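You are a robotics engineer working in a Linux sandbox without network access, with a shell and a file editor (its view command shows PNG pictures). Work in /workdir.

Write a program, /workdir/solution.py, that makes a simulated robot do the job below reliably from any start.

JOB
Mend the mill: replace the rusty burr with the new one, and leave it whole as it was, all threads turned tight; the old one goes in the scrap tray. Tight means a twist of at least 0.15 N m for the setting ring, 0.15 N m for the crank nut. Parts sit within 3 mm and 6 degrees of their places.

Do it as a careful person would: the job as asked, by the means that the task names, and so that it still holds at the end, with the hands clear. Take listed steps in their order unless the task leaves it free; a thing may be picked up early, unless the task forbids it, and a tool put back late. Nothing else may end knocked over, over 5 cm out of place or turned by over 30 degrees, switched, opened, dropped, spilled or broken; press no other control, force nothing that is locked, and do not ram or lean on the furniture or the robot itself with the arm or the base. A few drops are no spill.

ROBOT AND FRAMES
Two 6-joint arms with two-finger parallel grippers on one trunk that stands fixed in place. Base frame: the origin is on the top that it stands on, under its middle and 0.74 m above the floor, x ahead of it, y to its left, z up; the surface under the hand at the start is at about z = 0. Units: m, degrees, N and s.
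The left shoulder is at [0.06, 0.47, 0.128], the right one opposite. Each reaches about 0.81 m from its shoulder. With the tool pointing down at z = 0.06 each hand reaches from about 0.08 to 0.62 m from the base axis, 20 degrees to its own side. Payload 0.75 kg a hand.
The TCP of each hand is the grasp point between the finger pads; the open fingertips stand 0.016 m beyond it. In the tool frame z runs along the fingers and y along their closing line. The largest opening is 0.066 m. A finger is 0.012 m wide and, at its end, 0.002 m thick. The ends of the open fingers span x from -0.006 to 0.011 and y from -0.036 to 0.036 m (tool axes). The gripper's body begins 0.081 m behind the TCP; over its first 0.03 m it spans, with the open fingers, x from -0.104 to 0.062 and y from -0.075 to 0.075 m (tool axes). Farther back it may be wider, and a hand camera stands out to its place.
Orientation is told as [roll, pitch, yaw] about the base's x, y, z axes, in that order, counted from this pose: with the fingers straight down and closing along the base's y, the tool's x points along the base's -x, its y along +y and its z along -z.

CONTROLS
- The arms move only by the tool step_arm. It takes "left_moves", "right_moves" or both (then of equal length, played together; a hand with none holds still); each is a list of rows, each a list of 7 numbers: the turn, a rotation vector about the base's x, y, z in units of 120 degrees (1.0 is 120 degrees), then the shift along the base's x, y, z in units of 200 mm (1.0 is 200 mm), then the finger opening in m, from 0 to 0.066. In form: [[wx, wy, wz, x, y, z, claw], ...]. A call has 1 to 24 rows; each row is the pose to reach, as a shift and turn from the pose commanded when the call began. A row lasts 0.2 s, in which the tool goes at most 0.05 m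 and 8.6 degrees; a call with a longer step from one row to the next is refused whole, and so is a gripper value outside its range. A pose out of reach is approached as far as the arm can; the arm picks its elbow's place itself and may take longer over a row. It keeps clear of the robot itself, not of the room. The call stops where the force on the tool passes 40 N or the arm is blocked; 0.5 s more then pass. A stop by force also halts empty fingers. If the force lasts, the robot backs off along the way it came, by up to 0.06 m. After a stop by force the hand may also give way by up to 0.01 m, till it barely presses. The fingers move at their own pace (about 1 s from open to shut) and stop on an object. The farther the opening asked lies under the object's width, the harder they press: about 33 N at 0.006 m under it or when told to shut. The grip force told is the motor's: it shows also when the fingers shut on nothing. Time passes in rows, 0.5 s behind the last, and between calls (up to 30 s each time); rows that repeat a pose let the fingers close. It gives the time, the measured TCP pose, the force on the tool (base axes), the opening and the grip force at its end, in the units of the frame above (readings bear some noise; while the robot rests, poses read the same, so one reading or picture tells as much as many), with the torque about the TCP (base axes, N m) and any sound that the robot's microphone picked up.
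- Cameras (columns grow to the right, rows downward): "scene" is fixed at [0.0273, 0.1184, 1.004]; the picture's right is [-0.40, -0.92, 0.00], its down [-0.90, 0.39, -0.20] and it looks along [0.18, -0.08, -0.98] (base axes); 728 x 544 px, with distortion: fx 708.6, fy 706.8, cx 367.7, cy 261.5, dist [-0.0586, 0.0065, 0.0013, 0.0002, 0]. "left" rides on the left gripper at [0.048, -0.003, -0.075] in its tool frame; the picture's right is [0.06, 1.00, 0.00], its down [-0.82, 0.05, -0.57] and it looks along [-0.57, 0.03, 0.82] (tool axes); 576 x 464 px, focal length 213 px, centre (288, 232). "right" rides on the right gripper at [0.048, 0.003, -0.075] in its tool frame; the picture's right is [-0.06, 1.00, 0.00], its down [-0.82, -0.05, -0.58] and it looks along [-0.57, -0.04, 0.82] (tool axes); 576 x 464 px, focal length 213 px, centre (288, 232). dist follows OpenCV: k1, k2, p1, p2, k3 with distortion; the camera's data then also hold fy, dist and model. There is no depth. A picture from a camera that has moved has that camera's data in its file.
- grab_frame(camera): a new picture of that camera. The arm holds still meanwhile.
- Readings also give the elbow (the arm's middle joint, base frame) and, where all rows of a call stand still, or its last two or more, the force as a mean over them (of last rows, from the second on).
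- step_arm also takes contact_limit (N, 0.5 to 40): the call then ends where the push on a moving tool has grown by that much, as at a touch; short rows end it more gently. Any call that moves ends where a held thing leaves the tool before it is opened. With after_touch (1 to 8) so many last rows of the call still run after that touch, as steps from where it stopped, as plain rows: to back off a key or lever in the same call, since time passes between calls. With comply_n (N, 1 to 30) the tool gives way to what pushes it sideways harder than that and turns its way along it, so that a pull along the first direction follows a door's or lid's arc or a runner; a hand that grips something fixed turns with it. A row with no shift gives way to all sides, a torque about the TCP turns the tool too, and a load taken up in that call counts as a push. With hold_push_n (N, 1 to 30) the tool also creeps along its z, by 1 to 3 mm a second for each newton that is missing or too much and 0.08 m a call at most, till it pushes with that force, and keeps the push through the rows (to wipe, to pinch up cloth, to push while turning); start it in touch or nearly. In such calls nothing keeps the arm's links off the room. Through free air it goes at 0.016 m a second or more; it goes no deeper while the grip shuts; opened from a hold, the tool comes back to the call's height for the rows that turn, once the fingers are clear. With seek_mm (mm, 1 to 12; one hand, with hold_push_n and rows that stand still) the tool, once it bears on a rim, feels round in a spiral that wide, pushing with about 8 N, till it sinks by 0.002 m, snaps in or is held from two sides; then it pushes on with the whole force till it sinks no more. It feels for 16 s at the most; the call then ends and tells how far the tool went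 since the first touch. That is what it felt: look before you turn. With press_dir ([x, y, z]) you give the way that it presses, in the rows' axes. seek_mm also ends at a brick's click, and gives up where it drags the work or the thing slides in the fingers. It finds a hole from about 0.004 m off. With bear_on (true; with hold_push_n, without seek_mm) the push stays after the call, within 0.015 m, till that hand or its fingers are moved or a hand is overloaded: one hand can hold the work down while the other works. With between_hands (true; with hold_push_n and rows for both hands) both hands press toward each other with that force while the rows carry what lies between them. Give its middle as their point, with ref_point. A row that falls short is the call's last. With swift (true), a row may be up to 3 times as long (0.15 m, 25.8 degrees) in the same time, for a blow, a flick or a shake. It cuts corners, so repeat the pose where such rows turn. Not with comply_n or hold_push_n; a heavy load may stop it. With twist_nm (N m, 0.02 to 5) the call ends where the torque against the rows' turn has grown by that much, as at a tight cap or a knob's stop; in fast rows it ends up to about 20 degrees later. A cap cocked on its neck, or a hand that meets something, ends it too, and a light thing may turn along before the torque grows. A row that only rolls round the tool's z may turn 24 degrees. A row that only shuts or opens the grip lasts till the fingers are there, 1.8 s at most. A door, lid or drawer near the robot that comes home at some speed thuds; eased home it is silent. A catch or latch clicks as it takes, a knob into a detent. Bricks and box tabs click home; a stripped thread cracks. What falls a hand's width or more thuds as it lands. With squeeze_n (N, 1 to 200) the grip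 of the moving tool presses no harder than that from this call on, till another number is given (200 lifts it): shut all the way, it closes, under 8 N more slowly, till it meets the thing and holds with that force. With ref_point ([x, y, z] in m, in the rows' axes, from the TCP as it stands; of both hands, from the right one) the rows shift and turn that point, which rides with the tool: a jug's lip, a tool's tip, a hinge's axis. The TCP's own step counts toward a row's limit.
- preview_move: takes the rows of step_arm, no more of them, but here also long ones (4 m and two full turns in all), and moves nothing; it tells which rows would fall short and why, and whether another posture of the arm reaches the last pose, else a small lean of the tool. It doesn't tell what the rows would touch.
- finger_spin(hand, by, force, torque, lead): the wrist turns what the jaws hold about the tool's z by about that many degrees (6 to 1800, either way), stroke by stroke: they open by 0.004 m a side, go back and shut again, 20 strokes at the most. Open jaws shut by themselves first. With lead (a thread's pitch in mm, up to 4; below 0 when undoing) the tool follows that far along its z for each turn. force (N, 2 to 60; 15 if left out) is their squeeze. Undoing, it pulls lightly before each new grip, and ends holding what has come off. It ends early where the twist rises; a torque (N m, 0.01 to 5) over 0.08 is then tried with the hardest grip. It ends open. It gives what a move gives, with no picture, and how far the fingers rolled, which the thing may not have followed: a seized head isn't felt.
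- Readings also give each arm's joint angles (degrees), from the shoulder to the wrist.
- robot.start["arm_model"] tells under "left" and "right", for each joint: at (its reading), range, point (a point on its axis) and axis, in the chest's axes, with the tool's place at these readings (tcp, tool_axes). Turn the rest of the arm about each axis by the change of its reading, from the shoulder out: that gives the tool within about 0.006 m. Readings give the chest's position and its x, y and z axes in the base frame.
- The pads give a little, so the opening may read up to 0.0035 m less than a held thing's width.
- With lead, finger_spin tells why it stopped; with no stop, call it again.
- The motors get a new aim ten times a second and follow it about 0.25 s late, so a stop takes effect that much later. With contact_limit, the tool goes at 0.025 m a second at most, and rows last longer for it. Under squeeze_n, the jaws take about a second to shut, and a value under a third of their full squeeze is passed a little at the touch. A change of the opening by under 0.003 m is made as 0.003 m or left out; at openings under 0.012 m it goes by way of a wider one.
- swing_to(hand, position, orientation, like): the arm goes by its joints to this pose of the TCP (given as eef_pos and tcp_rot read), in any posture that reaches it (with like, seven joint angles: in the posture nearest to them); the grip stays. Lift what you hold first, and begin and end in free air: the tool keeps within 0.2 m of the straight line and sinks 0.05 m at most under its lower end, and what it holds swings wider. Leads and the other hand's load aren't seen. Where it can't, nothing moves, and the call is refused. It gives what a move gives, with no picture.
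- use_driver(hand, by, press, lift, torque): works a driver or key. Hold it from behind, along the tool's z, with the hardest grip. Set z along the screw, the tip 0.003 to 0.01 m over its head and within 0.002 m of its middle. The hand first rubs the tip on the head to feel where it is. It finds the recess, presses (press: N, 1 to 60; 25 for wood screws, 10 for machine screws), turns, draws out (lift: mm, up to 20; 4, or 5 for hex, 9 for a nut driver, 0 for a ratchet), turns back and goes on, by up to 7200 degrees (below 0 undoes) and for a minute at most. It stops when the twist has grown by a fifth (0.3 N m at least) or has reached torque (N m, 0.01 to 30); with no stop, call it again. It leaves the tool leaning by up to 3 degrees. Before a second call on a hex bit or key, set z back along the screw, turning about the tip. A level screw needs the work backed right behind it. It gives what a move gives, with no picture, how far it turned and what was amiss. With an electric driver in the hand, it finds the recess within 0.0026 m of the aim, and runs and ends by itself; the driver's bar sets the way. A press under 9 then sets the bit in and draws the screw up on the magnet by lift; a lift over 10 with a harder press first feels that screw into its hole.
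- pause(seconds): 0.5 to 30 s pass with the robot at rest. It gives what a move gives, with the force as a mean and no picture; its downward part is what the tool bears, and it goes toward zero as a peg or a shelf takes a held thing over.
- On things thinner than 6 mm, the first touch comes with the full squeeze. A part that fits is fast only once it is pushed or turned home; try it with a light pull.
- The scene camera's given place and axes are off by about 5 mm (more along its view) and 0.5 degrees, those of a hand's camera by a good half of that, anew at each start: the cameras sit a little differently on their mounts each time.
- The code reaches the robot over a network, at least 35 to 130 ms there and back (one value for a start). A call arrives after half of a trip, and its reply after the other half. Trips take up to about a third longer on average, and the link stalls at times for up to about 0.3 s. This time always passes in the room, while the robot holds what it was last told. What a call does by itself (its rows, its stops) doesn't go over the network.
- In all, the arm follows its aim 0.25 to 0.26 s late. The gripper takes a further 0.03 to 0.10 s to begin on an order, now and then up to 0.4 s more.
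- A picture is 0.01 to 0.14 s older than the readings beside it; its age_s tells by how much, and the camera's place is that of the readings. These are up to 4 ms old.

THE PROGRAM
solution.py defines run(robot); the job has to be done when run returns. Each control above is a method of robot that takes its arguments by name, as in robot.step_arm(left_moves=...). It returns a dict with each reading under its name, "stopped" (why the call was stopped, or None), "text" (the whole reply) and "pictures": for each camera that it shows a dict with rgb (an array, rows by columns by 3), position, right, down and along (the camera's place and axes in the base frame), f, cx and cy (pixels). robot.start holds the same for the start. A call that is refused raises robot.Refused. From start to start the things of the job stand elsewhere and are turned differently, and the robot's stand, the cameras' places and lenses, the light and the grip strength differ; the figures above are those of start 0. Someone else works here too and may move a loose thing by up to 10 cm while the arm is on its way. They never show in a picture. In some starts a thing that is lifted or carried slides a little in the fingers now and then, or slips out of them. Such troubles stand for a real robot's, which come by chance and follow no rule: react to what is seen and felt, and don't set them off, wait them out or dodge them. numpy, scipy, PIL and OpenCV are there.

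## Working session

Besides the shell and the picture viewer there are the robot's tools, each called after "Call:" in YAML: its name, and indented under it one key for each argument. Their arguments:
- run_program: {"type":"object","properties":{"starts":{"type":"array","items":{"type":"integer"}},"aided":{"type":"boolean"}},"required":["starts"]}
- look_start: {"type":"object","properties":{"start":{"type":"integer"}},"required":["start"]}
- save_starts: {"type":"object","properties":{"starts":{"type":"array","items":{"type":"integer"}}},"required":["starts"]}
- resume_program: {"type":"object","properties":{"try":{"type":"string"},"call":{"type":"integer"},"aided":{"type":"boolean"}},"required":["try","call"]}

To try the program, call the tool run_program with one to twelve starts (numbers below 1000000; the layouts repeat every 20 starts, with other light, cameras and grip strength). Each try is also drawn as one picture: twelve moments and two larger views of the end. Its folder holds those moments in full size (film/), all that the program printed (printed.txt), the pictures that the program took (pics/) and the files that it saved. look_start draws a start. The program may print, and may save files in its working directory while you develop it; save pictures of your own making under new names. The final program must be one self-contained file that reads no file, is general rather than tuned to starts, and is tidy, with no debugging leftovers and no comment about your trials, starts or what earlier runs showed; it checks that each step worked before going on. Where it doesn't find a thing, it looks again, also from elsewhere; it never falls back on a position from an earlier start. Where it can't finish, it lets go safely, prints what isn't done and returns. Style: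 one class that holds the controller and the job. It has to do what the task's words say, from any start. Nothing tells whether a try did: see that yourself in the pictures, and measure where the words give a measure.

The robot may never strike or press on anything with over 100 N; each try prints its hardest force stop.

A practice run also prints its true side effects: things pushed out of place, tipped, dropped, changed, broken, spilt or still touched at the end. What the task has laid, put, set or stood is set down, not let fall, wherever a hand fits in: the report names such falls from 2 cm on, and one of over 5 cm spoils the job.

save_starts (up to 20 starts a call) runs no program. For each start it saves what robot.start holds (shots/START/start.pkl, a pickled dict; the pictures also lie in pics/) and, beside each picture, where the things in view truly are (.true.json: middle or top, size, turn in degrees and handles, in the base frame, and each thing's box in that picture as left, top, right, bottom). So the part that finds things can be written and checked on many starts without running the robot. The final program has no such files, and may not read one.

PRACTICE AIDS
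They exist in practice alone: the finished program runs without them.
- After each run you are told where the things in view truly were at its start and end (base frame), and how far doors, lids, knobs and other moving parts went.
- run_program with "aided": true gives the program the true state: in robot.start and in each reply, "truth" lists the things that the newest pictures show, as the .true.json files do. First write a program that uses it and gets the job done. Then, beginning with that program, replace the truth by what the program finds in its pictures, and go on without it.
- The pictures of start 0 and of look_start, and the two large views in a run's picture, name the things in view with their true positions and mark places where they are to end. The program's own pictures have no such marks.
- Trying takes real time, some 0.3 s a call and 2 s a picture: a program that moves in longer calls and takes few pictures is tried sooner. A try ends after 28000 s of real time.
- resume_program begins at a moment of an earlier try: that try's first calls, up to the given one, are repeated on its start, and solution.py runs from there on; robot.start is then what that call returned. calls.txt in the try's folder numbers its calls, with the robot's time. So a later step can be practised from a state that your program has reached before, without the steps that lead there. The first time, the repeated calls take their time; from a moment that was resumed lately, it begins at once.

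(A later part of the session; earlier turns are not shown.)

```bash
cd /workdir; python3 -c "
import json
for s in range(20):
    d=json.load(open(f'shots/{s}/pics/000_scene.true.json'))
    print('start',s)
    for t in (d if isinstance(d,list) else d.get('things',d)):
        print('   ',{k:v for k,v in t.items() if k!='box'} if isinstance(t,dict) else (t,d[t]))
"
```

```text
start 0
    {'name': 'spice mill box', 'centre': [0.21, 0.0, 0.08], 'size': [0.12, 0.12, 0.16], 'yaw': 63.0, 'tilt': 0, 'foot_top_z': [0.0, 0.16]}
    {'name': 'new burr', 'centre': [0.321, -0.212, 0.029], 'size': [0.035, 0.035, 0.042], 'yaw': 34.0, 'tilt': 0, 'foot_top_z': [0.008, 0.05]}
    {'name': 'mill crank', 'centre': [0.23, 0.037, 0.157], 'size': [0.104, 0.024, 0.04], 'yaw': 63.0, 'tilt': 0, 'foot_top_z': [0.137, 0.177]}
    {'name': 'setting ring', 'centre': [0.21, 0.0, 0.132], 'size': [0.03, 0.03, 0.01], 'yaw': 63.0, 'tilt': 0, 'foot_top_z': [0.127, 0.137]}
    {'name': 'crank nut', 'centre': [0.21, 0.0, 0.161], 'size': [0.024, 0.024, 0.023], 'yaw': 63.0, 'tilt': 0, 'foot_top_z': [0.149, 0.172]}
    {'name': 'rusty burr', 'centre': [0.21, 0.0, 0.091], 'size': [0.035, 0.035, 0.042], 'yaw': 63.0, 'tilt': 0, 'foot_top_z': [0.07, 0.112]}
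    {'name': 'scrap tray', 'top': [0.291, 0.189, 0.004], 'size': [0.104, 0.084], 'yaw': 97.0}
    {'name': 'scrap tray', 'centre': [0.291, 0.189, 0.012], 'size': [0.11, 0.09, 0.024], 'yaw': 97.0, 'tilt': 0, 'foot_top_z': [0.0, 0.024]}
    {'name': 'mill parts board', 'centre': [0.308, -0.257, 0.009], 'size': [0.22, 0.18, 0.017], 'yaw': 90.0, 'tilt': 0, 'foot_top_z': [0.0, 0.017]}
start 1
    {'name': 'spice mill box', 'centre': [0.265, -0.03, 0.08], 'size': [0.12, 0.12, 0.16], 'yaw': 73.0, 'tilt': 0, 'foot_top_z': [0.0, 0.16]}
    {'name': 'new burr', 'centre': [0.318, -0.282, 0.029], 'size': [0.035, 0.035, 0.042], 'yaw': 8.0, 'tilt': 0, 'foot_top_z': [0.008, 0.05]}
    {'name': 'mill crank', 'centre': [0.278, 0.011, 0.157], 'size': [0.104, 0.024, 0.04], 'yaw': 73.0, 'tilt': 0, 'foot_top_z': [0.137, 0.177]}
    {'name': 'setting ring', 'centre': [0.265, -0.03, 0.132], 'size': [0.03, 0.03, 0.01], 'yaw': 73.0, 'tilt': 0, 'foot_top_z': [0.127, 0.137]}
    {'name': 'crank nut', 'centre': [0.265, -0.03, 0.161], 'size': [0.024, 0.024, 0.023], 'yaw': 73.0, 'tilt': 0, 'foot_top_z': [0.149, 0.172]}
    {'name': 'rusty burr', 'centre': [0.265, -0.03, 0.091], 'size': [0.035, 0.035, 0.042], 'yaw': 73.0, 'tilt': 0, 'foot_top_z': [0.07, 0.112]}
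    {'name': 'scrap tray', 'top': [0.288, 0.174, 0.004], 'size': [0.104, 0.084], 'yaw': 70.0}
    {'name': 'scrap tray', 'centre': [0.288, 0.174, 0.012], 'size': [0.11, 0.09, 0.024], 'yaw': 70.0, 'tilt': 0, 'foot_top_z': [0.0, 0.024]}
    {'name': 'mill parts board', 'centre': [0.32, -0.264, 0.009], 'size': [0.22, 0.18, 0.017], 'yaw': 123.0, 'tilt': 0, 'foot_top_z': [0.0, 0.017]}
start 2
    {'name': 'spice mill box', 'centre': [0.34, 0.001, 0.08], 'size': [0.12, 0.12, 0.16], 'yaw': 111.0, 'tilt': 0, 'foot_top_z': [0.0, 0.16]}
    {'name': 'new burr', 'centre': [0.268, -0.258, 0.029], 'size': [0.035, 0.035, 0.042], 'yaw': 140.0, 'tilt': 0, 'foot_top_z': [0.008, 0.05]}
    {'name': 'mill crank', 'centre': [0.326, 0.041, 0.157], 'size': [0.104, 0.024, 0.04], 'yaw': 111.0, 'tilt': 0, 'foot_top_z': [0.137, 0.177]}
    {'name': 'setting ring', 'centre': [0.34, 0.001, 0.132], 'size': [0.03, 0.03, 0.01], 'yaw': 111.0, 'tilt': 0, 'foot_top_z': [0.127, 0.137]}
    {'name': 'crank nut', 'centre': [0.34, 0.001, 0.161], 'size': [0.024, 0.024, 0.023], 'yaw': 111.0, 'tilt': 0, 'foot_top_z': [0.149, 0.172]}
    {'name': 'rusty burr', 'centre': [0.34, 0.001, 0.091], 'size': [0.035, 0.035, 0.042], 'yaw': 111.0, 'tilt': 0, 'foot_top_z': [0.07, 0.112]}
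    {'name': 'scrap tray', 'top': [0.314, 0.158, 0.004], 'size': [0.104, 0.084], 'yaw': 89.0}
    {'name': 'scrap tray', 'centre': [0.314, 0.158, 0.012], 'size': [0.11, 0.09, 0.024], 'yaw': 89.0, 'tilt': 0, 'foot_top_z': [0.0, 0.024]}
    {'name': 'mill parts board', 'centre': [0.294, -0.275, 0.009], 'size': [0.22, 0.18, 0.017], 'yaw': 84.0, 'tilt': 0, 'foot_top_z': [0.0, 0.017]}
start 3
    {'name': 'spice mill box', 'centre': [0.224, -0.005, 0.08], 'size': [0.12, 0.12, 0.16], 'yaw': 118.0, 'tilt': 0, 'foot_top_z': [0.0, 0.16]}
    {'name': 'new burr', 'centre': [0.115, -0.154, 0.021], 'size': [0.035, 0.035, 0.042], 'yaw': -96.0, 'tilt': 0, 'foot_top_z': [0.0, 0.042]}
    {'name': 'mill spring', 'centre': [0.224, -0.005, 0.12], 'size': [0.016, 0.015, 0.016], 'yaw': 118.0, 'tilt': 0, 'foot_top_z': [0.112, 0.127]}
    {'name': 'mill crank', 'centre': [0.204, 0.032, 0.157], 'size': [0.104, 0.024, 0.04], 'yaw': 118.0, 'tilt': 0, 'foot_top_z': [0.137, 0.177]}
    {'name': 'setting ring', 'centre': [0.224, -0.005, 0.132], 'size': [0.03, 0.03, 0.01], 'yaw': 118.0, 'tilt': 0, 'foot_top_z': [0.127, 0.137]}
    {'name': 'crank nut', 'centre': [0.224, -0.005, 0.161], 'size': [0.024, 0.024, 0.023], 'yaw': 118.0, 'tilt': 0, 'foot_top_z': [0.149, 0.172]}
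    {'name': 'rusty burr', 'centre': [0.224, -0.005, 0.091], 'size': [0.035, 0.035, 0.042], 'yaw': 118.0, 'tilt': 0, 'foot_top_z': [0.07, 0.112]}
    {'name': 'scrap tray', 'top': [0.151, 0.165, 0.004], 'size': [0.104, 0.084], 'yaw': 95.0}
    {'name': 'scrap tray', 'centre': [0.151, 0.165, 0.012], 'size': [0.11, 0.09, 0.024], 'yaw': 95.0, 'tilt': 0, 'foot_top_z': [0.0, 0.024]}
    {'name': 'mill parts board', 'centre': [0.262, -0.241, 0.009], 'size': [0.22, 0.18, 0.017], 'yaw': 88.0, 'tilt': 0, 'foot_top_z': [0.0, 0.017]}
start 4
    {'name': 'spice mill box', 'centre': [0.341, -0.011, 0.08], 'size': [0.12, 0.12, 0.16], 'yaw': 88.0, 'tilt': 0, 'foot_top_z': [0.0, 0.16]}
    {'name': 'new burr', 'centre': [0.334, -0.295, 0.029], 'size': [0.035, 0.035, 0.042], 'yaw': 15.0, 'tilt': 0, 'foot_top_z': [0.008, 0.05]}
    {'name': 'mill spring', 'centre': [0.341, -0.011, 0.12], 'size': [0.016, 0.015, 0.016], 'yaw': 88.0, 'tilt': 0, 'foot_top_z': [0.112, 0.127]}
    {'name': 'mill crank', 'centre': [0.343, 0.031, 0.157], 'size': [0.104, 0.024, 0.04], 'yaw': 88.0, 'tilt': 0, 'foot_top_z': [0.137, 0.177]}
    {'name': 'setting ring', 'centre': [0.341, -0.011, 0.132], 'size': [0.03, 0.03, 0.01], 'yaw': 88.0, 'tilt': 0, 'foot_top_z': [0.127, 0.137]}
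    {'name': 'crank nut', 'centre': [0.341, -0.011, 0.161], 'size': [0.024, 0.024, 0.023], 'yaw': 88.0, 'tilt': 0, 'foot_top_z': [0.149, 0.172]}
    {'name': 'rusty burr', 'centre': [0.341, -0.011, 0.091], 'size': [0.035, 0.035, 0.042], 'yaw': 88.0, 'tilt': 0, 'foot_top_z': [0.07, 0.112]}
    {'name': 'scrap tray', 'top': [0.272, 0.171, 0.004], 'size': [0.104, 0.084], 'yaw': 114.0}
    {'name': 'scrap tray', 'centre': [0.272, 0.171, 0.012], 'size': [0.11, 0.09, 0.024], 'yaw': 114.0, 'tilt': 0, 'foot_top_z': [0.0, 0.024]}
    {'name': 'mill parts board', 'centre': [0.294, -0.296, 0.009], 'size': [0.22, 0.18, 0.017], 'yaw': 55.0, 'tilt': 0, 'foot_top_z': [0.0, 0.017]}
start 5
    {'name': 'spice mill box', 'centre': [0.252, 0.02, 0.08], 'size': [0.12, 0.12, 0.16], 'yaw': 71.0, 'tilt': 0, 'foot_top_z': [0.0, 0.16]}
    {'name': 'new burr', 'centre': [0.307, -0.28, 0.029], 'size': [0.035, 0.035, 0.042], 'yaw': -79.0, 'tilt': 0, 'foot_top_z': [0.008, 0.05]}
    {'name': 'mill crank', 'centre': [0.266, 0.06, 0.157], 'size': [0.104, 0.024, 0.04], 'yaw': 71.0, 'tilt': 0, 'foot_top_z': [0.137, 0.177]}
    {'name': 'setting ring', 'centre': [0.252, 0.02, 0.132], 'size': [0.03, 0.03, 0.01], 'yaw': 71.0, 'tilt': 0, 'foot_top_z': [0.127, 0.137]}
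    {'name': 'crank nut', 'centre': [0.252, 0.02, 0.161], 'size': [0.024, 0.024, 0.023], 'yaw': 71.0, 'tilt': 0, 'foot_top_z': [0.149, 0.172]}
    {'name': 'rusty burr', 'centre': [0.252, 0.02, 0.091], 'size': [0.035, 0.035, 0.042], 'yaw': 71.0, 'tilt': 0, 'foot_top_z': [0.07, 0.112]}
    {'name': 'scrap tray', 'top': [0.321, 0.179, 0.004], 'size': [0.104, 0.084], 'yaw': 80.0}
    {'name': 'scrap tray', 'centre': [0.321, 0.179, 0.012], 'size': [0.11, 0.09, 0.024], 'yaw': 80.0, 'tilt': 0, 'foot_top_z': [0.0, 0.024]}
    {'name': 'mill parts board', 'centre': [0.306, -0.312, 0.009], 'size': [0.22, 0.18, 0.017], 'yaw': 114.0, 'tilt': 0, 'foot_top_z': [0.0, 0.017]}
start 6
    {'name': 'spice mill box', 'centre': [0.236, -0.053, 0.08], 'size': [0.12, 0.12, 0.16], 'yaw': 51.0, 'tilt': 0, 'foot_top_z': [0.0, 0.16]}
    {'name': 'new burr', 'centre': [0.201, -0.255, 0.029], 'size': [0.035, 0.035, 0.042], 'yaw': 107.0, 'tilt': 0, 'foot_top_z': [0.008, 0.05]}
    {'name': 'mill spring', 'centre': [0.236, -0.053, 0.12], 'size': [0.016, 0.015, 0.016], 'yaw': 51.0, 'tilt': 0, 'foot_top_z': [0.112, 0.127]}
    {'name': 'mill crank', 'centre': [0.263, -0.021, 0.157], 'size': [0.104, 0.024, 0.04], 'yaw': 51.0, 'tilt': 0, 'foot_top_z': [0.137, 0.177]}
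    {'name': 'setting ring', 'centre': [0.236, -0.053, 0.132], 'size': [0.03, 0.03, 0.01], 'yaw': 51.0, 'tilt': 0, 'foot_top_z': [0.127, 0.137]}
    {'name': 'crank nut', 'centre': [0.236, -0.053, 0.161], 'size': [0.024, 0.024, 0.023], 'yaw': 51.0, 'tilt': 0, 'foot_top_z': [0.149, 0.172]}
    {'name': 'rusty burr', 'centre': [0.236, -0.053, 0.091], 'size': [0.035, 0.035, 0.042], 'yaw': 51.0, 'tilt': 0, 'foot_top_z': [0.07, 0.112]}
    {'name': 'scrap tray', 'top': [0.293, 0.122, 0.004], 'size': [0.104, 0.084], 'yaw': 78.0}
    {'name': 'scrap tray', 'centre': [0.293, 0.122, 0.012], 'size': [0.11, 0.09, 0.024], 'yaw': 78.0, 'tilt': 0, 'foot_top_z': [0.0, 0.024]}
    {'name': 'mill parts board', 'centre': [0.245, -0.297, 0.009], 'size': [0.22, 0.18, 0.017], 'yaw': 83.0, 'tilt': 0, 'foot_top_z': [0.0, 0.017]}
start 7
    {'name': 'spice mill box', 'centre': [0.162, -0.028, 0.08], 'size': [0.12, 0.12, 0.16], 'yaw': 132.0, 'tilt': 0, 'foot_top_z': [0.0, 0.16]}
    {'name': 'new burr', 'centre': [0.194, -0.272, 0.029], 'size': [0.035, 0.035, 0.042], 'yaw': 29.0, 'tilt': 0, 'foot_top_z': [0.008, 0.05]}
    {'name': 'mill crank', 'centre': [0.134, 0.003, 0.157], 'size': [0.104, 0.024, 0.04], 'yaw': 132.0, 'tilt': 0, 'foot_top_z': [0.137, 0.177]}
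    {'name': 'setting ring', 'centre': [0.162, -0.028, 0.132], 'size': [0.03, 0.03, 0.01], 'yaw': 132.0, 'tilt': 0, 'foot_top_z': [0.127, 0.137]}
    {'name': 'crank nut', 'centre': [0.162, -0.028, 0.161], 'size': [0.024, 0.024, 0.023], 'yaw': 132.0, 'tilt': 0, 'foot_top_z': [0.149, 0.172]}
    {'name': 'rusty burr', 'centre': [0.162, -0.028, 0.091], 'size': [0.035, 0.035, 0.042], 'yaw': 132.0, 'tilt': 0, 'foot_top_z': [0.07, 0.112]}
    {'name': 'scrap tray', 'top': [0.335, 0.171, 0.004], 'size': [0.104, 0.084], 'yaw': 68.0}
    {'name': 'scrap tray', 'centre': [0.335, 0.171, 0.012], 'size': [0.11, 0.09, 0.024], 'yaw': 68.0, 'tilt': 0, 'foot_top_z': [0.0, 0.024]}
    {'name': 'mill parts board', 'centre': [0.279, -0.265, 0.009], 'size': [0.22, 0.18, 0.017], 'yaw': 88.0, 'tilt': 0, 'foot_top_z': [0.0, 0.017]}
start 8
    {'name': 'spice mill box', 'centre': [0.22, -0.029, 0.08], 'size': [0.12, 0.12, 0.16], 'yaw': 88.0, 'tilt': 0, 'foot_top_z': [0.0, 0.16]}
    {'name': 'new burr', 'centre': [0.205, -0.213, 0.029], 'size': [0.035, 0.035, 0.042], 'yaw': -116.0, 'tilt': 0, 'foot_top_z': [0.008, 0.05]}
    {'name': 'mill crank', 'centre': [0.221, 0.013, 0.157], 'size': [0.104, 0.024, 0.04], 'yaw': 88.0, 'tilt': 0, 'foot_top_z': [0.137, 0.177]}
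    {'name': 'setting ring', 'centre': [0.22, -0.029, 0.132], 'size': [0.03, 0.03, 0.01], 'yaw': 88.0, 'tilt': 0, 'foot_top_z': [0.127, 0.137]}
    {'name': 'crank nut', 'centre': [0.22, -0.029, 0.161], 'size': [0.024, 0.024, 0.023], 'yaw': 88.0, 'tilt': 0, 'foot_top_z': [0.149, 0.172]}
    {'name': 'rusty burr', 'centre': [0.22, -0.029, 0.091], 'size': [0.035, 0.035, 0.042], 'yaw': 88.0, 'tilt': 0, 'foot_top_z': [0.07, 0.112]}
    {'name': 'scrap tray', 'top': [0.314, 0.157, 0.004], 'size': [0.104, 0.084], 'yaw': 96.0}
    {'name': 'scrap tray', 'centre': [0.314, 0.157, 0.012], 'size': [0.11, 0.09, 0.024], 'yaw': 96.0, 'tilt': 0, 'foot_top_z': [0.0, 0.024]}
    {'name': 'mill parts board', 'centre': [0.284, -0.235, 0.009], 'size': [0.22, 0.18, 0.017], 'yaw': 104.0, 'tilt': 0, 'foot_top_z': [0.0, 0.017]}
start 9
    {'name': 'spice mill box', 'centre': [0.213, 0.007, 0.08], 'size': [0.12, 0.12, 0.16], 'yaw': 36.0, 'tilt': 0, 'foot_top_z': [0.0, 0.16]}
    {'name': 'new burr', 'centre': [0.373, -0.187, 0.029], 'size': [0.035, 0.035, 0.042], 'yaw': 19.0, 'tilt': 0, 'foot_top_z': [0.008, 0.05]}
    {'name': 'mill crank', 'centre': [0.247, 0.032, 0.157], 'size': [0.104, 0.024, 0.04], 'yaw': 36.0, 'tilt': 0, 'foot_top_z': [0.137, 0.177]}
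    {'name': 'setting ring', 'centre': [0.213, 0.007, 0.132], 'size': [0.03, 0.03, 0.01], 'yaw': 36.0, 'tilt': 0, 'foot_top_z': [0.127, 0.137]}
    {'name': 'crank nut', 'centre': [0.213, 0.007, 0.161], 'size': [0.024, 0.024, 0.023], 'yaw': 36.0, 'tilt': 0, 'foot_top_z': [0.149, 0.172]}
    {'name': 'rusty burr', 'centre': [0.213, 0.007, 0.091], 'size': [0.035, 0.035, 0.042], 'yaw': 36.0, 'tilt': 0, 'foot_top_z': [0.07, 0.112]}
    {'name': 'scrap tray', 'top': [0.314, 0.174, 0.004], 'size': [0.104, 0.084], 'yaw': 90.0}
    {'name': 'scrap tray', 'centre': [0.314, 0.174, 0.012], 'size': [0.11, 0.09, 0.024], 'yaw': 90.0, 'tilt': 0, 'foot_top_z': [0.0, 0.024]}
    {'name': 'mill parts board', 'centre': [0.366, -0.244, 0.009], 'size': [0.22, 0.18, 0.017], 'yaw': 87.0, 'tilt': 0, 'foot_top_z': [0.0, 0.017]}
start 10
    {'name': 'spice mill box', 'centre': [0.373, -0.006, 0.08], 'size': [0.12, 0.12, 0.16], 'yaw': 110.0, 'tilt': 0, 'foot_top_z': [0.0, 0.16]}
    {'name': 'new burr', 'centre': [0.322, -0.179, 0.029], 'size': [0.035, 0.035, 0.042], 'yaw': -177.0, 'tilt': 0, 'foot_top_z': [0.008, 0.05]}
    {'name': 'mill crank', 'centre': [0.359, 0.033, 0.157], 'size': [0.104, 0.024, 0.04], 'yaw': 110.0, 'tilt': 0, 'foot_top_z': [0.137, 0.177]}
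    {'name': 'setting ring', 'centre': [0.373, -0.006, 0.132], 'size': [0.03, 0.03, 0.01], 'yaw': 110.0, 'tilt': 0, 'foot_top_z': [0.127, 0.137]}
    {'name': 'crank nut', 'centre': [0.373, -0.006, 0.161], 'size': [0.024, 0.024, 0.023], 'yaw': 110.0, 'tilt': 0, 'foot_top_z': [0.149, 0.172]}
    {'name': 'rusty burr', 'centre': [0.373, -0.006, 0.091], 'size': [0.035, 0.035, 0.042], 'yaw': 110.0, 'tilt': 0, 'foot_top_z': [0.07, 0.112]}
    {'name': 'scrap tray', 'top': [0.346, 0.182, 0.004], 'size': [0.104, 0.084], 'yaw': 126.0}
    {'name': 'scrap tray', 'centre': [0.346, 0.182, 0.012], 'size': [0.11, 0.09, 0.024], 'yaw': 126.0, 'tilt': 0, 'foot_top_z': [0.0, 0.024]}
    {'name': 'mill parts board', 'centre': [0.366, -0.291, 0.009], 'size': [0.22, 0.18, 0.017], 'yaw': 77.0, 'tilt': 0, 'foot_top_z': [0.0, 0.017]}
start 11
    {'name': 'spice mill box', 'centre': [0.284, -0.022, 0.08], 'size': [0.12, 0.12, 0.16], 'yaw': 115.0, 'tilt': 0, 'foot_top_z': [0.0, 0.16]}
    {'name': 'new burr', 'centre': [0.31, -0.183, 0.029], 'size': [0.035, 0.035, 0.042], 'yaw': -23.0, 'tilt': 0, 'foot_top_z': [0.008, 0.05]}
    {'name': 'mill spring', 'centre': [0.284, -0.022, 0.12], 'size': [0.016, 0.015, 0.016], 'yaw': 115.0, 'tilt': 0, 'foot_top_z': [0.112, 0.127]}
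    {'name': 'mill crank', 'centre': [0.266, 0.016, 0.157], 'size': [0.104, 0.024, 0.04], 'yaw': 115.0, 'tilt': 0, 'foot_top_z': [0.137, 0.177]}
    {'name': 'setting ring', 'centre': [0.284, -0.022, 0.132], 'size': [0.03, 0.03, 0.01], 'yaw': 115.0, 'tilt': 0, 'foot_top_z': [0.127, 0.137]}
    {'name': 'crank nut', 'centre': [0.284, -0.022, 0.161], 'size': [0.024, 0.024, 0.023], 'yaw': 115.0, 'tilt': 0, 'foot_top_z': [0.149, 0.172]}
    {'name': 'rusty burr', 'centre': [0.284, -0.022, 0.091], 'size': [0.035, 0.035, 0.042], 'yaw': 115.0, 'tilt': 0, 'foot_top_z': [0.07, 0.112]}
    {'name': 'scrap tray', 'top': [0.249, 0.191, 0.004], 'size': [0.104, 0.084], 'yaw': 118.0}
    {'name': 'scrap tray', 'centre': [0.249, 0.191, 0.012], 'size': [0.11, 0.09, 0.024], 'yaw': 118.0, 'tilt': 0, 'foot_top_z': [0.0, 0.024]}
    {'name': 'mill parts board', 'centre': [0.275, -0.276, 0.009], 'size': [0.22, 0.18, 0.017], 'yaw': 89.0, 'tilt': 0, 'foot_top_z': [0.0, 0.017]}
start 12
    {'name': 'spice mill box', 'centre': [0.174, -0.013, 0.08], 'size': [0.12, 0.12, 0.16], 'yaw': 123.0, 'tilt': 0, 'foot_top_z': [0.0, 0.16]}
    {'name': 'new burr', 'centre': [0.209, -0.173, 0.029], 'size': [0.035, 0.035, 0.042], 'yaw': 131.0, 'tilt': 0, 'foot_top_z': [0.008, 0.05]}
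    {'name': 'mill crank', 'centre': [0.151, 0.022, 0.157], 'size': [0.104, 0.024, 0.04], 'yaw': 123.0, 'tilt': 0, 'foot_top_z': [0.137, 0.177]}
    {'name': 'setting ring', 'centre': [0.174, -0.013, 0.132], 'size': [0.03, 0.03, 0.01], 'yaw': 123.0, 'tilt': 0, 'foot_top_z': [0.127, 0.137]}
    {'name': 'crank nut', 'centre': [0.174, -0.013, 0.161], 'size': [0.024, 0.024, 0.023], 'yaw': 123.0, 'tilt': 0, 'foot_top_z': [0.149, 0.172]}
    {'name': 'rusty burr', 'centre': [0.174, -0.013, 0.091], 'size': [0.035, 0.035, 0.042], 'yaw': 123.0, 'tilt': 0, 'foot_top_z': [0.07, 0.112]}
    {'name': 'scrap tray', 'top': [0.318, 0.153, 0.004], 'size': [0.104, 0.084], 'yaw': 104.0}
    {'name': 'scrap tray', 'centre': [0.318, 0.153, 0.012], 'size': [0.11, 0.09, 0.024], 'yaw': 104.0, 'tilt': 0, 'foot_top_z': [0.0, 0.024]}
    {'name': 'mill parts board', 'centre': [0.296, -0.257, 0.009], 'size': [0.22, 0.18, 0.017], 'yaw': 97.0, 'tilt': 0, 'foot_top_z': [0.0, 0.017]}
start 13
    {'name': 'spice mill box', 'centre': [0.276, -0.026, 0.08], 'size': [0.12, 0.12, 0.16], 'yaw': 19.0, 'tilt': 0, 'foot_top_z': [0.0, 0.16]}
    {'name': 'new burr', 'centre': [0.224, -0.319, 0.029], 'size': [0.035, 0.035, 0.042], 'yaw': -178.0, 'tilt': 0, 'foot_top_z': [0.008, 0.05]}
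    {'name': 'mill spring', 'centre': [0.276, -0.026, 0.12], 'size': [0.016, 0.015, 0.016], 'yaw': 19.0, 'tilt': 0, 'foot_top_z': [0.112, 0.127]}
    {'name': 'mill crank', 'centre': [0.316, -0.013, 0.157], 'size': [0.104, 0.024, 0.04], 'yaw': 19.0, 'tilt': 0, 'foot_top_z': [0.137, 0.177]}
    {'name': 'setting ring', 'centre': [0.276, -0.026, 0.132], 'size': [0.03, 0.03, 0.01], 'yaw': 19.0, 'tilt': 0, 'foot_top_z': [0.127, 0.137]}
    {'name': 'crank nut', 'centre': [0.276, -0.026, 0.161], 'size': [0.024, 0.024, 0.023], 'yaw': 19.0, 'tilt': 0, 'foot_top_z': [0.149, 0.172]}
    {'name': 'rusty burr', 'centre': [0.276, -0.026, 0.091], 'size': [0.035, 0.035, 0.042], 'yaw': 19.0, 'tilt': 0, 'foot_top_z': [0.07, 0.112]}
    {'name': 'scrap tray', 'top': [0.298, 0.153, 0.004], 'size': [0.104, 0.084], 'yaw': 63.0}
    {'name': 'scrap tray', 'centre': [0.298, 0.153, 0.012], 'size': [0.11, 0.09, 0.024], 'yaw': 63.0, 'tilt': 0, 'foot_top_z': [0.0, 0.024]}
    {'name': 'mill parts board', 'centre': [0.279, -0.285, 0.009], 'size': [0.22, 0.18, 0.017], 'yaw': 112.0, 'tilt': 0, 'foot_top_z': [0.0, 0.017]}
start 14
    {'name': 'spice mill box', 'centre': [0.161, 0.013, 0.08], 'size': [0.12, 0.12, 0.16], 'yaw': 55.0, 'tilt': 0, 'foot_top_z': [0.0, 0.16]}
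    {'name': 'new burr', 'centre': [0.313, -0.217, 0.029], 'size': [0.035, 0.035, 0.042], 'yaw': -17.0, 'tilt': 0, 'foot_top_z': [0.008, 0.05]}
    {'name': 'mill crank', 'centre': [0.185, 0.047, 0.157], 'size': [0.104, 0.024, 0.04], 'yaw': 55.0, 'tilt': 0, 'foot_top_z': [0.137, 0.177]}
    {'name': 'setting ring', 'centre': [0.161, 0.013, 0.132], 'size': [0.03, 0.03, 0.01], 'yaw': 55.0, 'tilt': 0, 'foot_top_z': [0.127, 0.137]}
    {'name': 'crank nut', 'centre': [0.161, 0.013, 0.161], 'size': [0.024, 0.024, 0.023], 'yaw': 55.0, 'tilt': 0, 'foot_top_z': [0.149, 0.172]}
    {'name': 'rusty burr', 'centre': [0.161, 0.013, 0.091], 'size': [0.035, 0.035, 0.042], 'yaw': 55.0, 'tilt': 0, 'foot_top_z': [0.07, 0.112]}
    {'name': 'scrap tray', 'top': [0.279, 0.194, 0.004], 'size': [0.104, 0.084], 'yaw': 66.0}
    {'name': 'scrap tray', 'centre': [0.279, 0.194, 0.012], 'size': [0.11, 0.09, 0.024], 'yaw': 66.0, 'tilt': 0, 'foot_top_z': [0.0, 0.024]}
    {'name': 'mill parts board', 'centre': [0.267, -0.23, 0.009], 'size': [0.22, 0.18, 0.017], 'yaw': 55.0, 'tilt': 0, 'foot_top_z': [0.0, 0.017]}
start 15
    {'name': 'spice mill box', 'centre': [0.256, -0.017, 0.08], 'size': [0.12, 0.12, 0.16], 'yaw': 116.0, 'tilt': 0, 'foot_top_z': [0.0, 0.16]}
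    {'name': 'new burr', 'centre': [0.223, -0.243, 0.029], 'size': [0.035, 0.035, 0.042], 'yaw': -126.0, 'tilt': 0, 'foot_top_z': [0.008, 0.05]}
    {'name': 'mill spring', 'centre': [0.256, -0.017, 0.12], 'size': [0.016, 0.015, 0.016], 'yaw': 116.0, 'tilt': 0, 'foot_top_z': [0.112, 0.127]}
    {'name': 'mill crank', 'centre': [0.238, 0.021, 0.157], 'size': [0.104, 0.024, 0.04], 'yaw': 116.0, 'tilt': 0, 'foot_top_z': [0.137, 0.177]}
    {'name': 'setting ring', 'centre': [0.256, -0.017, 0.132], 'size': [0.03, 0.03, 0.01], 'yaw': 116.0, 'tilt': 0, 'foot_top_z': [0.127, 0.137]}
    {'name': 'crank nut', 'centre': [0.256, -0.017, 0.161], 'size': [0.024, 0.024, 0.023], 'yaw': 116.0, 'tilt': 0, 'foot_top_z': [0.149, 0.172]}
    {'name': 'rusty burr', 'centre': [0.256, -0.017, 0.091], 'size': [0.035, 0.035, 0.042], 'yaw': 116.0, 'tilt': 0, 'foot_top_z': [0.07, 0.112]}
    {'name': 'scrap tray', 'top': [0.318, 0.16, 0.004], 'size': [0.104, 0.084], 'yaw': 115.0}
    {'name': 'scrap tray', 'centre': [0.318, 0.16, 0.012], 'size': [0.11, 0.09, 0.024], 'yaw': 115.0, 'tilt': 0, 'foot_top_z': [0.0, 0.024]}
    {'name': 'mill parts board', 'centre': [0.289, -0.236, 0.009], 'size': [0.22, 0.18, 0.017], 'yaw': 88.0, 'tilt': 0, 'foot_top_z': [0.0, 0.017]}
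start 16
    {'name': 'spice mill box', 'centre': [0.329, -0.036, 0.08], 'size': [0.12, 0.12, 0.16], 'yaw': 93.0, 'tilt': 0, 'foot_top_z': [0.0, 0.16]}
    {'name': 'new burr', 'centre': [0.273, -0.281, 0.029], 'size': [0.035, 0.035, 0.042], 'yaw': 137.0, 'tilt': 0, 'foot_top_z': [0.008, 0.05]}
    {'name': 'mill crank', 'centre': [0.327, 0.006, 0.157], 'size': [0.104, 0.024, 0.04], 'yaw': 93.0, 'tilt': 0, 'foot_top_z': [0.137, 0.177]}
    {'name': 'setting ring', 'centre': [0.329, -0.036, 0.132], 'size': [0.03, 0.03, 0.01], 'yaw': 93.0, 'tilt': 0, 'foot_top_z': [0.127, 0.137]}
    {'name': 'crank nut', 'centre': [0.329, -0.036, 0.161], 'size': [0.024, 0.024, 0.023], 'yaw': 93.0, 'tilt': 0, 'foot_top_z': [0.149, 0.172]}
    {'name': 'rusty burr', 'centre': [0.329, -0.036, 0.091], 'size': [0.035, 0.035, 0.042], 'yaw': 93.0, 'tilt': 0, 'foot_top_z': [0.07, 0.112]}
    {'name': 'scrap tray', 'top': [0.27, 0.188, 0.004], 'size': [0.104, 0.084], 'yaw': 81.0}
    {'name': 'scrap tray', 'centre': [0.27, 0.188, 0.012], 'size': [0.11, 0.09, 0.024], 'yaw': 81.0, 'tilt': 0, 'foot_top_z': [0.0, 0.024]}
    {'name': 'mill parts board', 'centre': [0.288, -0.29, 0.009], 'size': [0.22, 0.18, 0.017], 'yaw': 115.0, 'tilt': 0, 'foot_top_z': [0.0, 0.017]}
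start 17
    {'name': 'spice mill box', 'centre': [0.22, 0.013, 0.08], 'size': [0.12, 0.12, 0.16], 'yaw': 60.0, 'tilt': 0, 'foot_top_z': [0.0, 0.16]}
    {'name': 'new burr', 'centre': [0.187, -0.145, 0.025], 'size': [0.035, 0.035, 0.042], 'yaw': -165.0, 'tilt': 17, 'foot_top_z': [-0.001, 0.052]}
    {'name': 'mill crank', 'centre': [0.242, 0.049, 0.157], 'size': [0.104, 0.024, 0.04], 'yaw': 60.0, 'tilt': 0, 'foot_top_z': [0.137, 0.177]}
    {'name': 'setting ring', 'centre': [0.22, 0.013, 0.132], 'size': [0.03, 0.03, 0.01], 'yaw': 60.0, 'tilt': 0, 'foot_top_z': [0.127, 0.137]}
    {'name': 'crank nut', 'centre': [0.22, 0.013, 0.161], 'size': [0.024, 0.024, 0.023], 'yaw': 60.0, 'tilt': 0, 'foot_top_z': [0.149, 0.172]}
    {'name': 'rusty burr', 'centre': [0.22, 0.013, 0.091], 'size': [0.035, 0.035, 0.042], 'yaw': 60.0, 'tilt': 0, 'foot_top_z': [0.07, 0.112]}
    {'name': 'scrap tray', 'top': [0.217, 0.193, 0.004], 'size': [0.104, 0.084], 'yaw': 105.0}
    {'name': 'scrap tray', 'centre': [0.217, 0.193, 0.012], 'size': [0.11, 0.09, 0.024], 'yaw': 105.0, 'tilt': 0, 'foot_top_z': [0.0, 0.024]}
    {'name': 'mill parts board', 'centre': [0.266, -0.244, 0.009], 'size': [0.22, 0.18, 0.017], 'yaw': 121.0, 'tilt': 0, 'foot_top_z': [0.0, 0.017]}
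start 18
    {'name': 'spice mill box', 'centre': [0.305, 0.003, 0.08], 'size': [0.12, 0.12, 0.16], 'yaw': 120.0, 'tilt': 0, 'foot_top_z': [0.0, 0.16]}
    {'name': 'new burr', 'centre': [0.279, -0.264, 0.029], 'size': [0.035, 0.035, 0.042], 'yaw': -10.0, 'tilt': 0, 'foot_top_z': [0.008, 0.05]}
    {'name': 'mill crank', 'centre': [0.284, 0.04, 0.157], 'size': [0.104, 0.024, 0.04], 'yaw': 120.0, 'tilt': 0, 'foot_top_z': [0.137, 0.177]}
    {'name': 'setting ring', 'centre': [0.305, 0.003, 0.132], 'size': [0.03, 0.03, 0.01], 'yaw': 120.0, 'tilt': 0, 'foot_top_z': [0.127, 0.137]}
    {'name': 'crank nut', 'centre': [0.305, 0.003, 0.161], 'size': [0.024, 0.024, 0.023], 'yaw': 120.0, 'tilt': 0, 'foot_top_z': [0.149, 0.172]}
    {'name': 'rusty burr', 'centre': [0.305, 0.003, 0.091], 'size': [0.035, 0.035, 0.042], 'yaw': 120.0, 'tilt': 0, 'foot_top_z': [0.07, 0.112]}
    {'name': 'scrap tray', 'top': [0.317, 0.186, 0.004], 'size': [0.104, 0.084], 'yaw': 105.0}
    {'name': 'scrap tray', 'centre': [0.317, 0.186, 0.012], 'size': [0.11, 0.09, 0.024], 'yaw': 105.0, 'tilt': 0, 'foot_top_z': [0.0, 0.024]}
    {'name': 'mill parts board', 'centre': [0.297, -0.297, 0.009], 'size': [0.22, 0.18, 0.017], 'yaw': 84.0, 'tilt': 0, 'foot_top_z': [0.0, 0.017]}
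start 19
    {'name': 'spice mill box', 'centre': [0.17, -0.008, 0.08], 'size': [0.12, 0.12, 0.16], 'yaw': 88.0, 'tilt': 0, 'foot_top_z': [0.0, 0.16]}
    {'name': 'new burr', 'centre': [0.253, -0.154, 0.029], 'size': [0.035, 0.035, 0.042], 'yaw': -103.0, 'tilt': 0, 'foot_top_z': [0.008, 0.05]}
    {'name': 'mill crank', 'centre': [0.171, 0.034, 0.157], 'size': [0.104, 0.024, 0.04], 'yaw': 88.0, 'tilt': 0, 'foot_top_z': [0.137, 0.177]}
    {'name': 'setting ring', 'centre': [0.17, -0.008, 0.132], 'size': [0.03, 0.03, 0.01], 'yaw': 88.0, 'tilt': 0, 'foot_top_z': [0.127, 0.137]}
    {'name': 'crank nut', 'centre': [0.17, -0.008, 0.161], 'size': [0.024, 0.024, 0.023], 'yaw': 88.0, 'tilt': 0, 'foot_top_z': [0.149, 0.172]}
    {'name': 'rusty burr', 'centre': [0.17, -0.008, 0.091], 'size': [0.035, 0.035, 0.042], 'yaw': 88.0, 'tilt': 0, 'foot_top_z': [0.07, 0.112]}
    {'name': 'scrap tray', 'top': [0.323, 0.111, 0.004], 'size': [0.104, 0.084], 'yaw': 105.0}
    {'name': 'scrap tray', 'centre': [0.323, 0.111, 0.012], 'size': [0.11, 0.09, 0.024], 'yaw': 105.0, 'tilt': 0, 'foot_top_z': [0.0, 0.024]}
    {'name': 'mill parts board', 'centre': [0.32, -0.233, 0.009], 'size': [0.22, 0.18, 0.017], 'yaw': 125.0, 'tilt': 0, 'foot_top_z': [0.0, 0.017]}
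```

```bash
cd /workdir; mkdir -p v; python3 -c "
from PIL import Image
for k in range(2):
    W=Image.new('RGB',(728*2,544*3))
    for i in range(6):
        s=k*6+i
        W.paste(Image.open(f'shots/{s}/pics/000_scene.png'),((i%2)*728,(i//2)*544))
    W.save(f'v/scenes{k}.png')
"
```

```text
(no output)
```

View /workdir/v/scenes0.png

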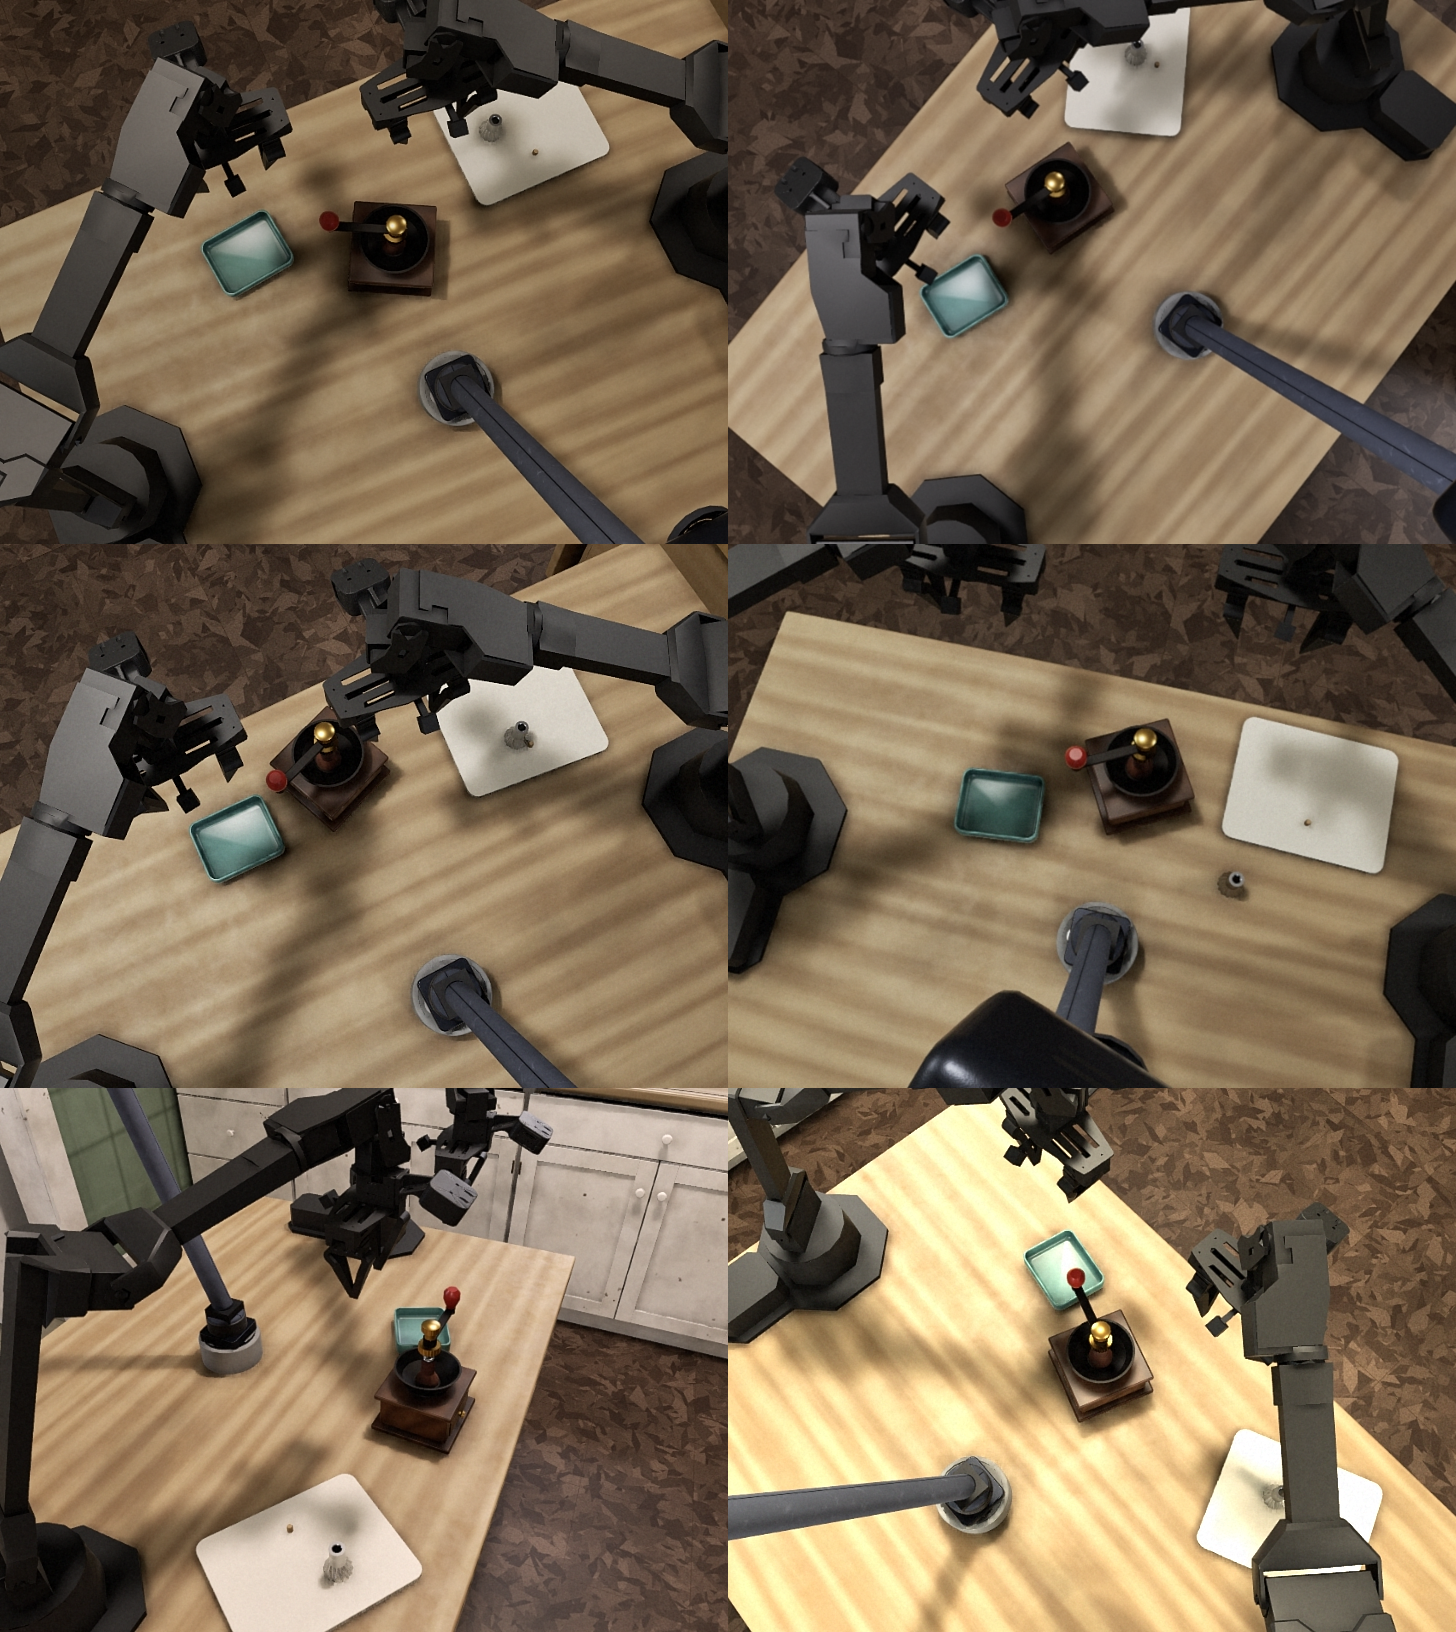

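```bash
cd /workdir; python3 -c "
from PIL import Image
W=Image.new('RGB',(500*4,374*4))
for i in range(14):
    s=6+i
    W.paste(Image.open(f'shots/{s}/pics/000_scene.png').resize((500,374)),((i%4)*500,(i//4)*374))
W.save(f'v/scenes1.png')
import json
W=Image.new('RGB',(400*5,400*4))
for s in range(20):
    d=json.load(open(f'shots/{s}/pics/000_scene.true.json'))
    b=[t for t in d['things'] if t['name']=='spice mill box'][0]['box']
    cx,cy=(b[0]+b[2])/2,(b[1]+b[3])/2; r=max(b[2]-b[0],b[3]-b[1])*0.65
    W.paste(Image.open(f'shots/{s}/pics/000_scene.png').crop((int(cx-r),int(cy-r),int(cx+r),int(cy+r))).resize((400,400),Image.LANCZOS),((s%5)*400,(s//5)*400))
W.save('v/mills.png')
for s in range(20): print(s,open(f'shots/{s}/pics/000_scene.json').read())
"
```

```text
0 {"position": [0.0273, 0.1184, 1.004], "right": [-0.4023, -0.9155, 0.0], "down": [-0.8975, 0.3943, -0.1975], "along": [0.1808, -0.0794, -0.9803], "f": 708.6, "cx": 367.7, "cy": 261.5, "fy": 706.8, "dist": [-0.0586, 0.0065, 0.0013, 0.0002, 0], "model": "radial", "age_s": 0.09}
1 {"position": [0.1264, 0.0569, 1.0245], "right": [-0.7815, -0.624, 0.0], "down": [-0.622, 0.779, -0.0791], "along": [0.0494, -0.0618, -0.9969], "f": 670.8, "cx": 367.7, "cy": 261.5, "fy": 669.1, "dist": [-0.0586, 0.0065, 0.0013, 0.0002, 0], "model": "radial", "age_s": 0.043}
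2 {"position": [0.0335, 0.1023, 0.9555], "right": [-0.4615, -0.8871, 0.0], "down": [-0.8556, 0.4451, -0.2644], "along": [0.2345, -0.122, -0.9644], "f": 708.6, "cx": 367.7, "cy": 261.5, "fy": 706.8, "dist": [-0.0586, 0.0065, 0.0013, 0.0002, 0], "model": "radial", "age_s": 0.058}
3 {"position": [-0.0859, -0.0099, 0.922], "right": [0.2097, -0.9778, 0.0], "down": [-0.9347, -0.2004, -0.2935], "along": [0.287, 0.0615, -0.956], "f": 708.6, "cx": 367.7, "cy": 261.5, "fy": 706.8, "dist": [-0.0586, 0.0065, 0.0013, 0.0002, 0], "model": "radial", "age_s": 0.11}
4 {"position": [0.5286, -0.6409, 0.6509], "right": [0.9199, 0.3921, 0.0], "down": [0.2453, -0.5756, -0.7801], "along": [-0.3058, 0.7176, -0.6257], "f": 617.5, "cx": 367.7, "cy": 261.5, "fy": 615.9, "dist": [-0.0586, 0.0065, 0.0013, 0.0002, 0], "model": "radial", "age_s": 0.079}
5 {"position": [0.0228, -0.2165, 1.0024], "right": [0.7403, -0.6723, 0.0], "down": [-0.6298, -0.6935, -0.3498], "along": [0.2352, 0.2589, -0.9368], "f": 708.6, "cx": 367.7, "cy": 261.5, "fy": 706.8, "dist": [-0.0586, 0.0065, 0.0013, 0.0002, 0], "model": "radial", "age_s": 0.033}
6 {"position": [-0.0938, -0.0014, 0.9649], "right": [-0.1058, -0.9944, 0.0], "down": [-0.94, 0.1, -0.3263], "along": [0.3245, -0.0345, -0.9453], "f": 708.6, "cx": 367.7, "cy": 261.5, "fy": 706.8, "dist": [-0.0586, 0.0065, 0.0013, 0.0002, 0], "model": "radial", "age_s": 0.09}
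7 {"position": [0.0112, 0.0449, 1.0524], "right": [-0.2238, -0.9746, 0.0], "down": [-0.9608, 0.2207, -0.1676], "along": [0.1633, -0.0375, -0.9859], "f": 695.7, "cx": 367.7, "cy": 261.5, "fy": 693.9, "dist": [-0.0586, 0.0065, 0.0013, 0.0002, 0], "model": "radial", "age_s": 0.092}
8 {"position": [0.1298, -0.1262, 1.0075], "right": [0.9816, 0.191, 0.0], "down": [0.1892, -0.9723, -0.1375], "along": [-0.0263, 0.1349, -0.9905], "f": 708.6, "cx": 367.7, "cy": 261.5, "fy": 706.8, "dist": [-0.0586, 0.0065, 0.0013, 0.0002, 0], "model": "radial", "age_s": 0.111}
9 {"position": [-0.1193, -0.0377, 0.9328], "right": [0.1739, -0.9848, 0.0], "down": [-0.9112, -0.1609, -0.3792], "along": [0.3735, 0.0659, -0.9253], "f": 708.6, "cx": 367.7, "cy": 261.5, "fy": 706.8, "dist": [-0.0586, 0.0065, 0.0013, 0.0002, 0], "model": "radial", "age_s": 0.104}
10 {"position": [-0.0141, -0.0881, 0.9238], "right": [0.4488, -0.8936, 0.0], "down": [-0.8088, -0.4062, -0.4251], "along": [0.3799, 0.1908, -0.9051], "f": 708.6, "cx": 367.7, "cy": 261.5, "fy": 706.8, "dist": [-0.0586, 0.0065, 0.0013, 0.0002, 0], "model": "radial", "age_s": 0.041}
11 {"position": [-0.0504, -0.1654, 0.9297], "right": [0.6621, -0.7494, 0.0], "down": [-0.6777, -0.5987, -0.427], "along": [0.32, 0.2827, -0.9043], "f": 708.6, "cx": 367.7, "cy": 261.5, "fy": 706.8, "dist": [-0.0586, 0.0065, 0.0013, 0.0002, 0], "model": "radial", "age_s": 0.063}
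12 {"position": [0.0992, -0.1306, 1.008], "right": [0.9727, -0.2322, 0.0], "down": [-0.2282, -0.9559, -0.185], "along": [0.043, 0.18, -0.9827], "f": 708.6, "cx": 367.7, "cy": 261.5, "fy": 706.8, "dist": [-0.0586, 0.0065, 0.0013, 0.0002, 0], "model": "radial", "age_s": 0.107}
13 {"position": [0.1165, -0.1362, 1.0288], "right": [0.9585, -0.285, 0.0], "down": [-0.2838, -0.9545, -0.092], "along": [0.0262, 0.0882, -0.9958], "f": 708.6, "cx": 367.7, "cy": 261.5, "fy": 706.8, "dist": [-0.0586, 0.0065, 0.0013, 0.0002, 0], "model": "radial", "age_s": 0.091}
14 {"position": [-0.1416, -0.1381, 0.9827], "right": [0.4181, -0.9084, 0.0], "down": [-0.8357, -0.3847, -0.392], "along": [0.3561, 0.1639, -0.92], "f": 708.6, "cx": 367.7, "cy": 261.5, "fy": 706.8, "dist": [-0.0586, 0.0065, 0.0013, 0.0002, 0], "model": "radial", "age_s": 0.03}
15 {"position": [0.0715, -0.0429, 1.0159], "right": [0.3187, -0.9479, 0.0], "down": [-0.9382, -0.3154, -0.1426], "along": [0.1352, 0.0454, -0.9898], "f": 708.6, "cx": 367.7, "cy": 261.5, "fy": 706.8, "dist": [-0.0586, 0.0065, 0.0013, 0.0002, 0], "model": "radial", "age_s": 0.065}
16 {"position": [0.0838, 0.1133, 0.9944], "right": [-0.4965, -0.868, 0.0], "down": [-0.8578, 0.4906, -0.1534], "along": [0.1331, -0.0761, -0.9882], "f": 659.7, "cx": 367.7, "cy": 261.5, "fy": 658.0, "dist": [-0.0586, 0.0065, 0.0013, 0.0002, 0], "model": "radial", "age_s": 0.064}
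17 {"position": [-0.0217, 0.0828, 0.9507], "right": [-0.0602, -0.9982, 0.0], "down": [-0.9755, 0.0588, -0.2118], "along": [0.2114, -0.0127, -0.9773], "f": 708.6, "cx": 367.7, "cy": 261.5, "fy": 706.8, "dist": [-0.0586, 0.0065, 0.0013, 0.0002, 0], "model": "radial", "age_s": 0.038}
18 {"position": [-0.0586, 0.0116, 0.9726], "right": [-0.1027, -0.9947, 0.0], "down": [-0.9295, 0.096, -0.3561], "along": [0.3543, -0.0366, -0.9344], "f": 708.6, "cx": 367.7, "cy": 261.5, "fy": 706.8, "dist": [-0.0586, 0.0065, 0.0013, 0.0002, 0], "model": "radial", "age_s": 0.1}
19 {"position": [0.026, 0.272, 0.9494], "right": [-0.9397, -0.3419, 0.0], "down": [-0.3127, 0.8595, -0.4043], "along": [0.1382, -0.3799, -0.9146], "f": 708.6, "cx": 367.7, "cy": 261.5, "fy": 706.8, "dist": [-0.0586, 0.0065, 0.0013, 0.0002, 0], "model": "radial", "age_s": 0.041}
```

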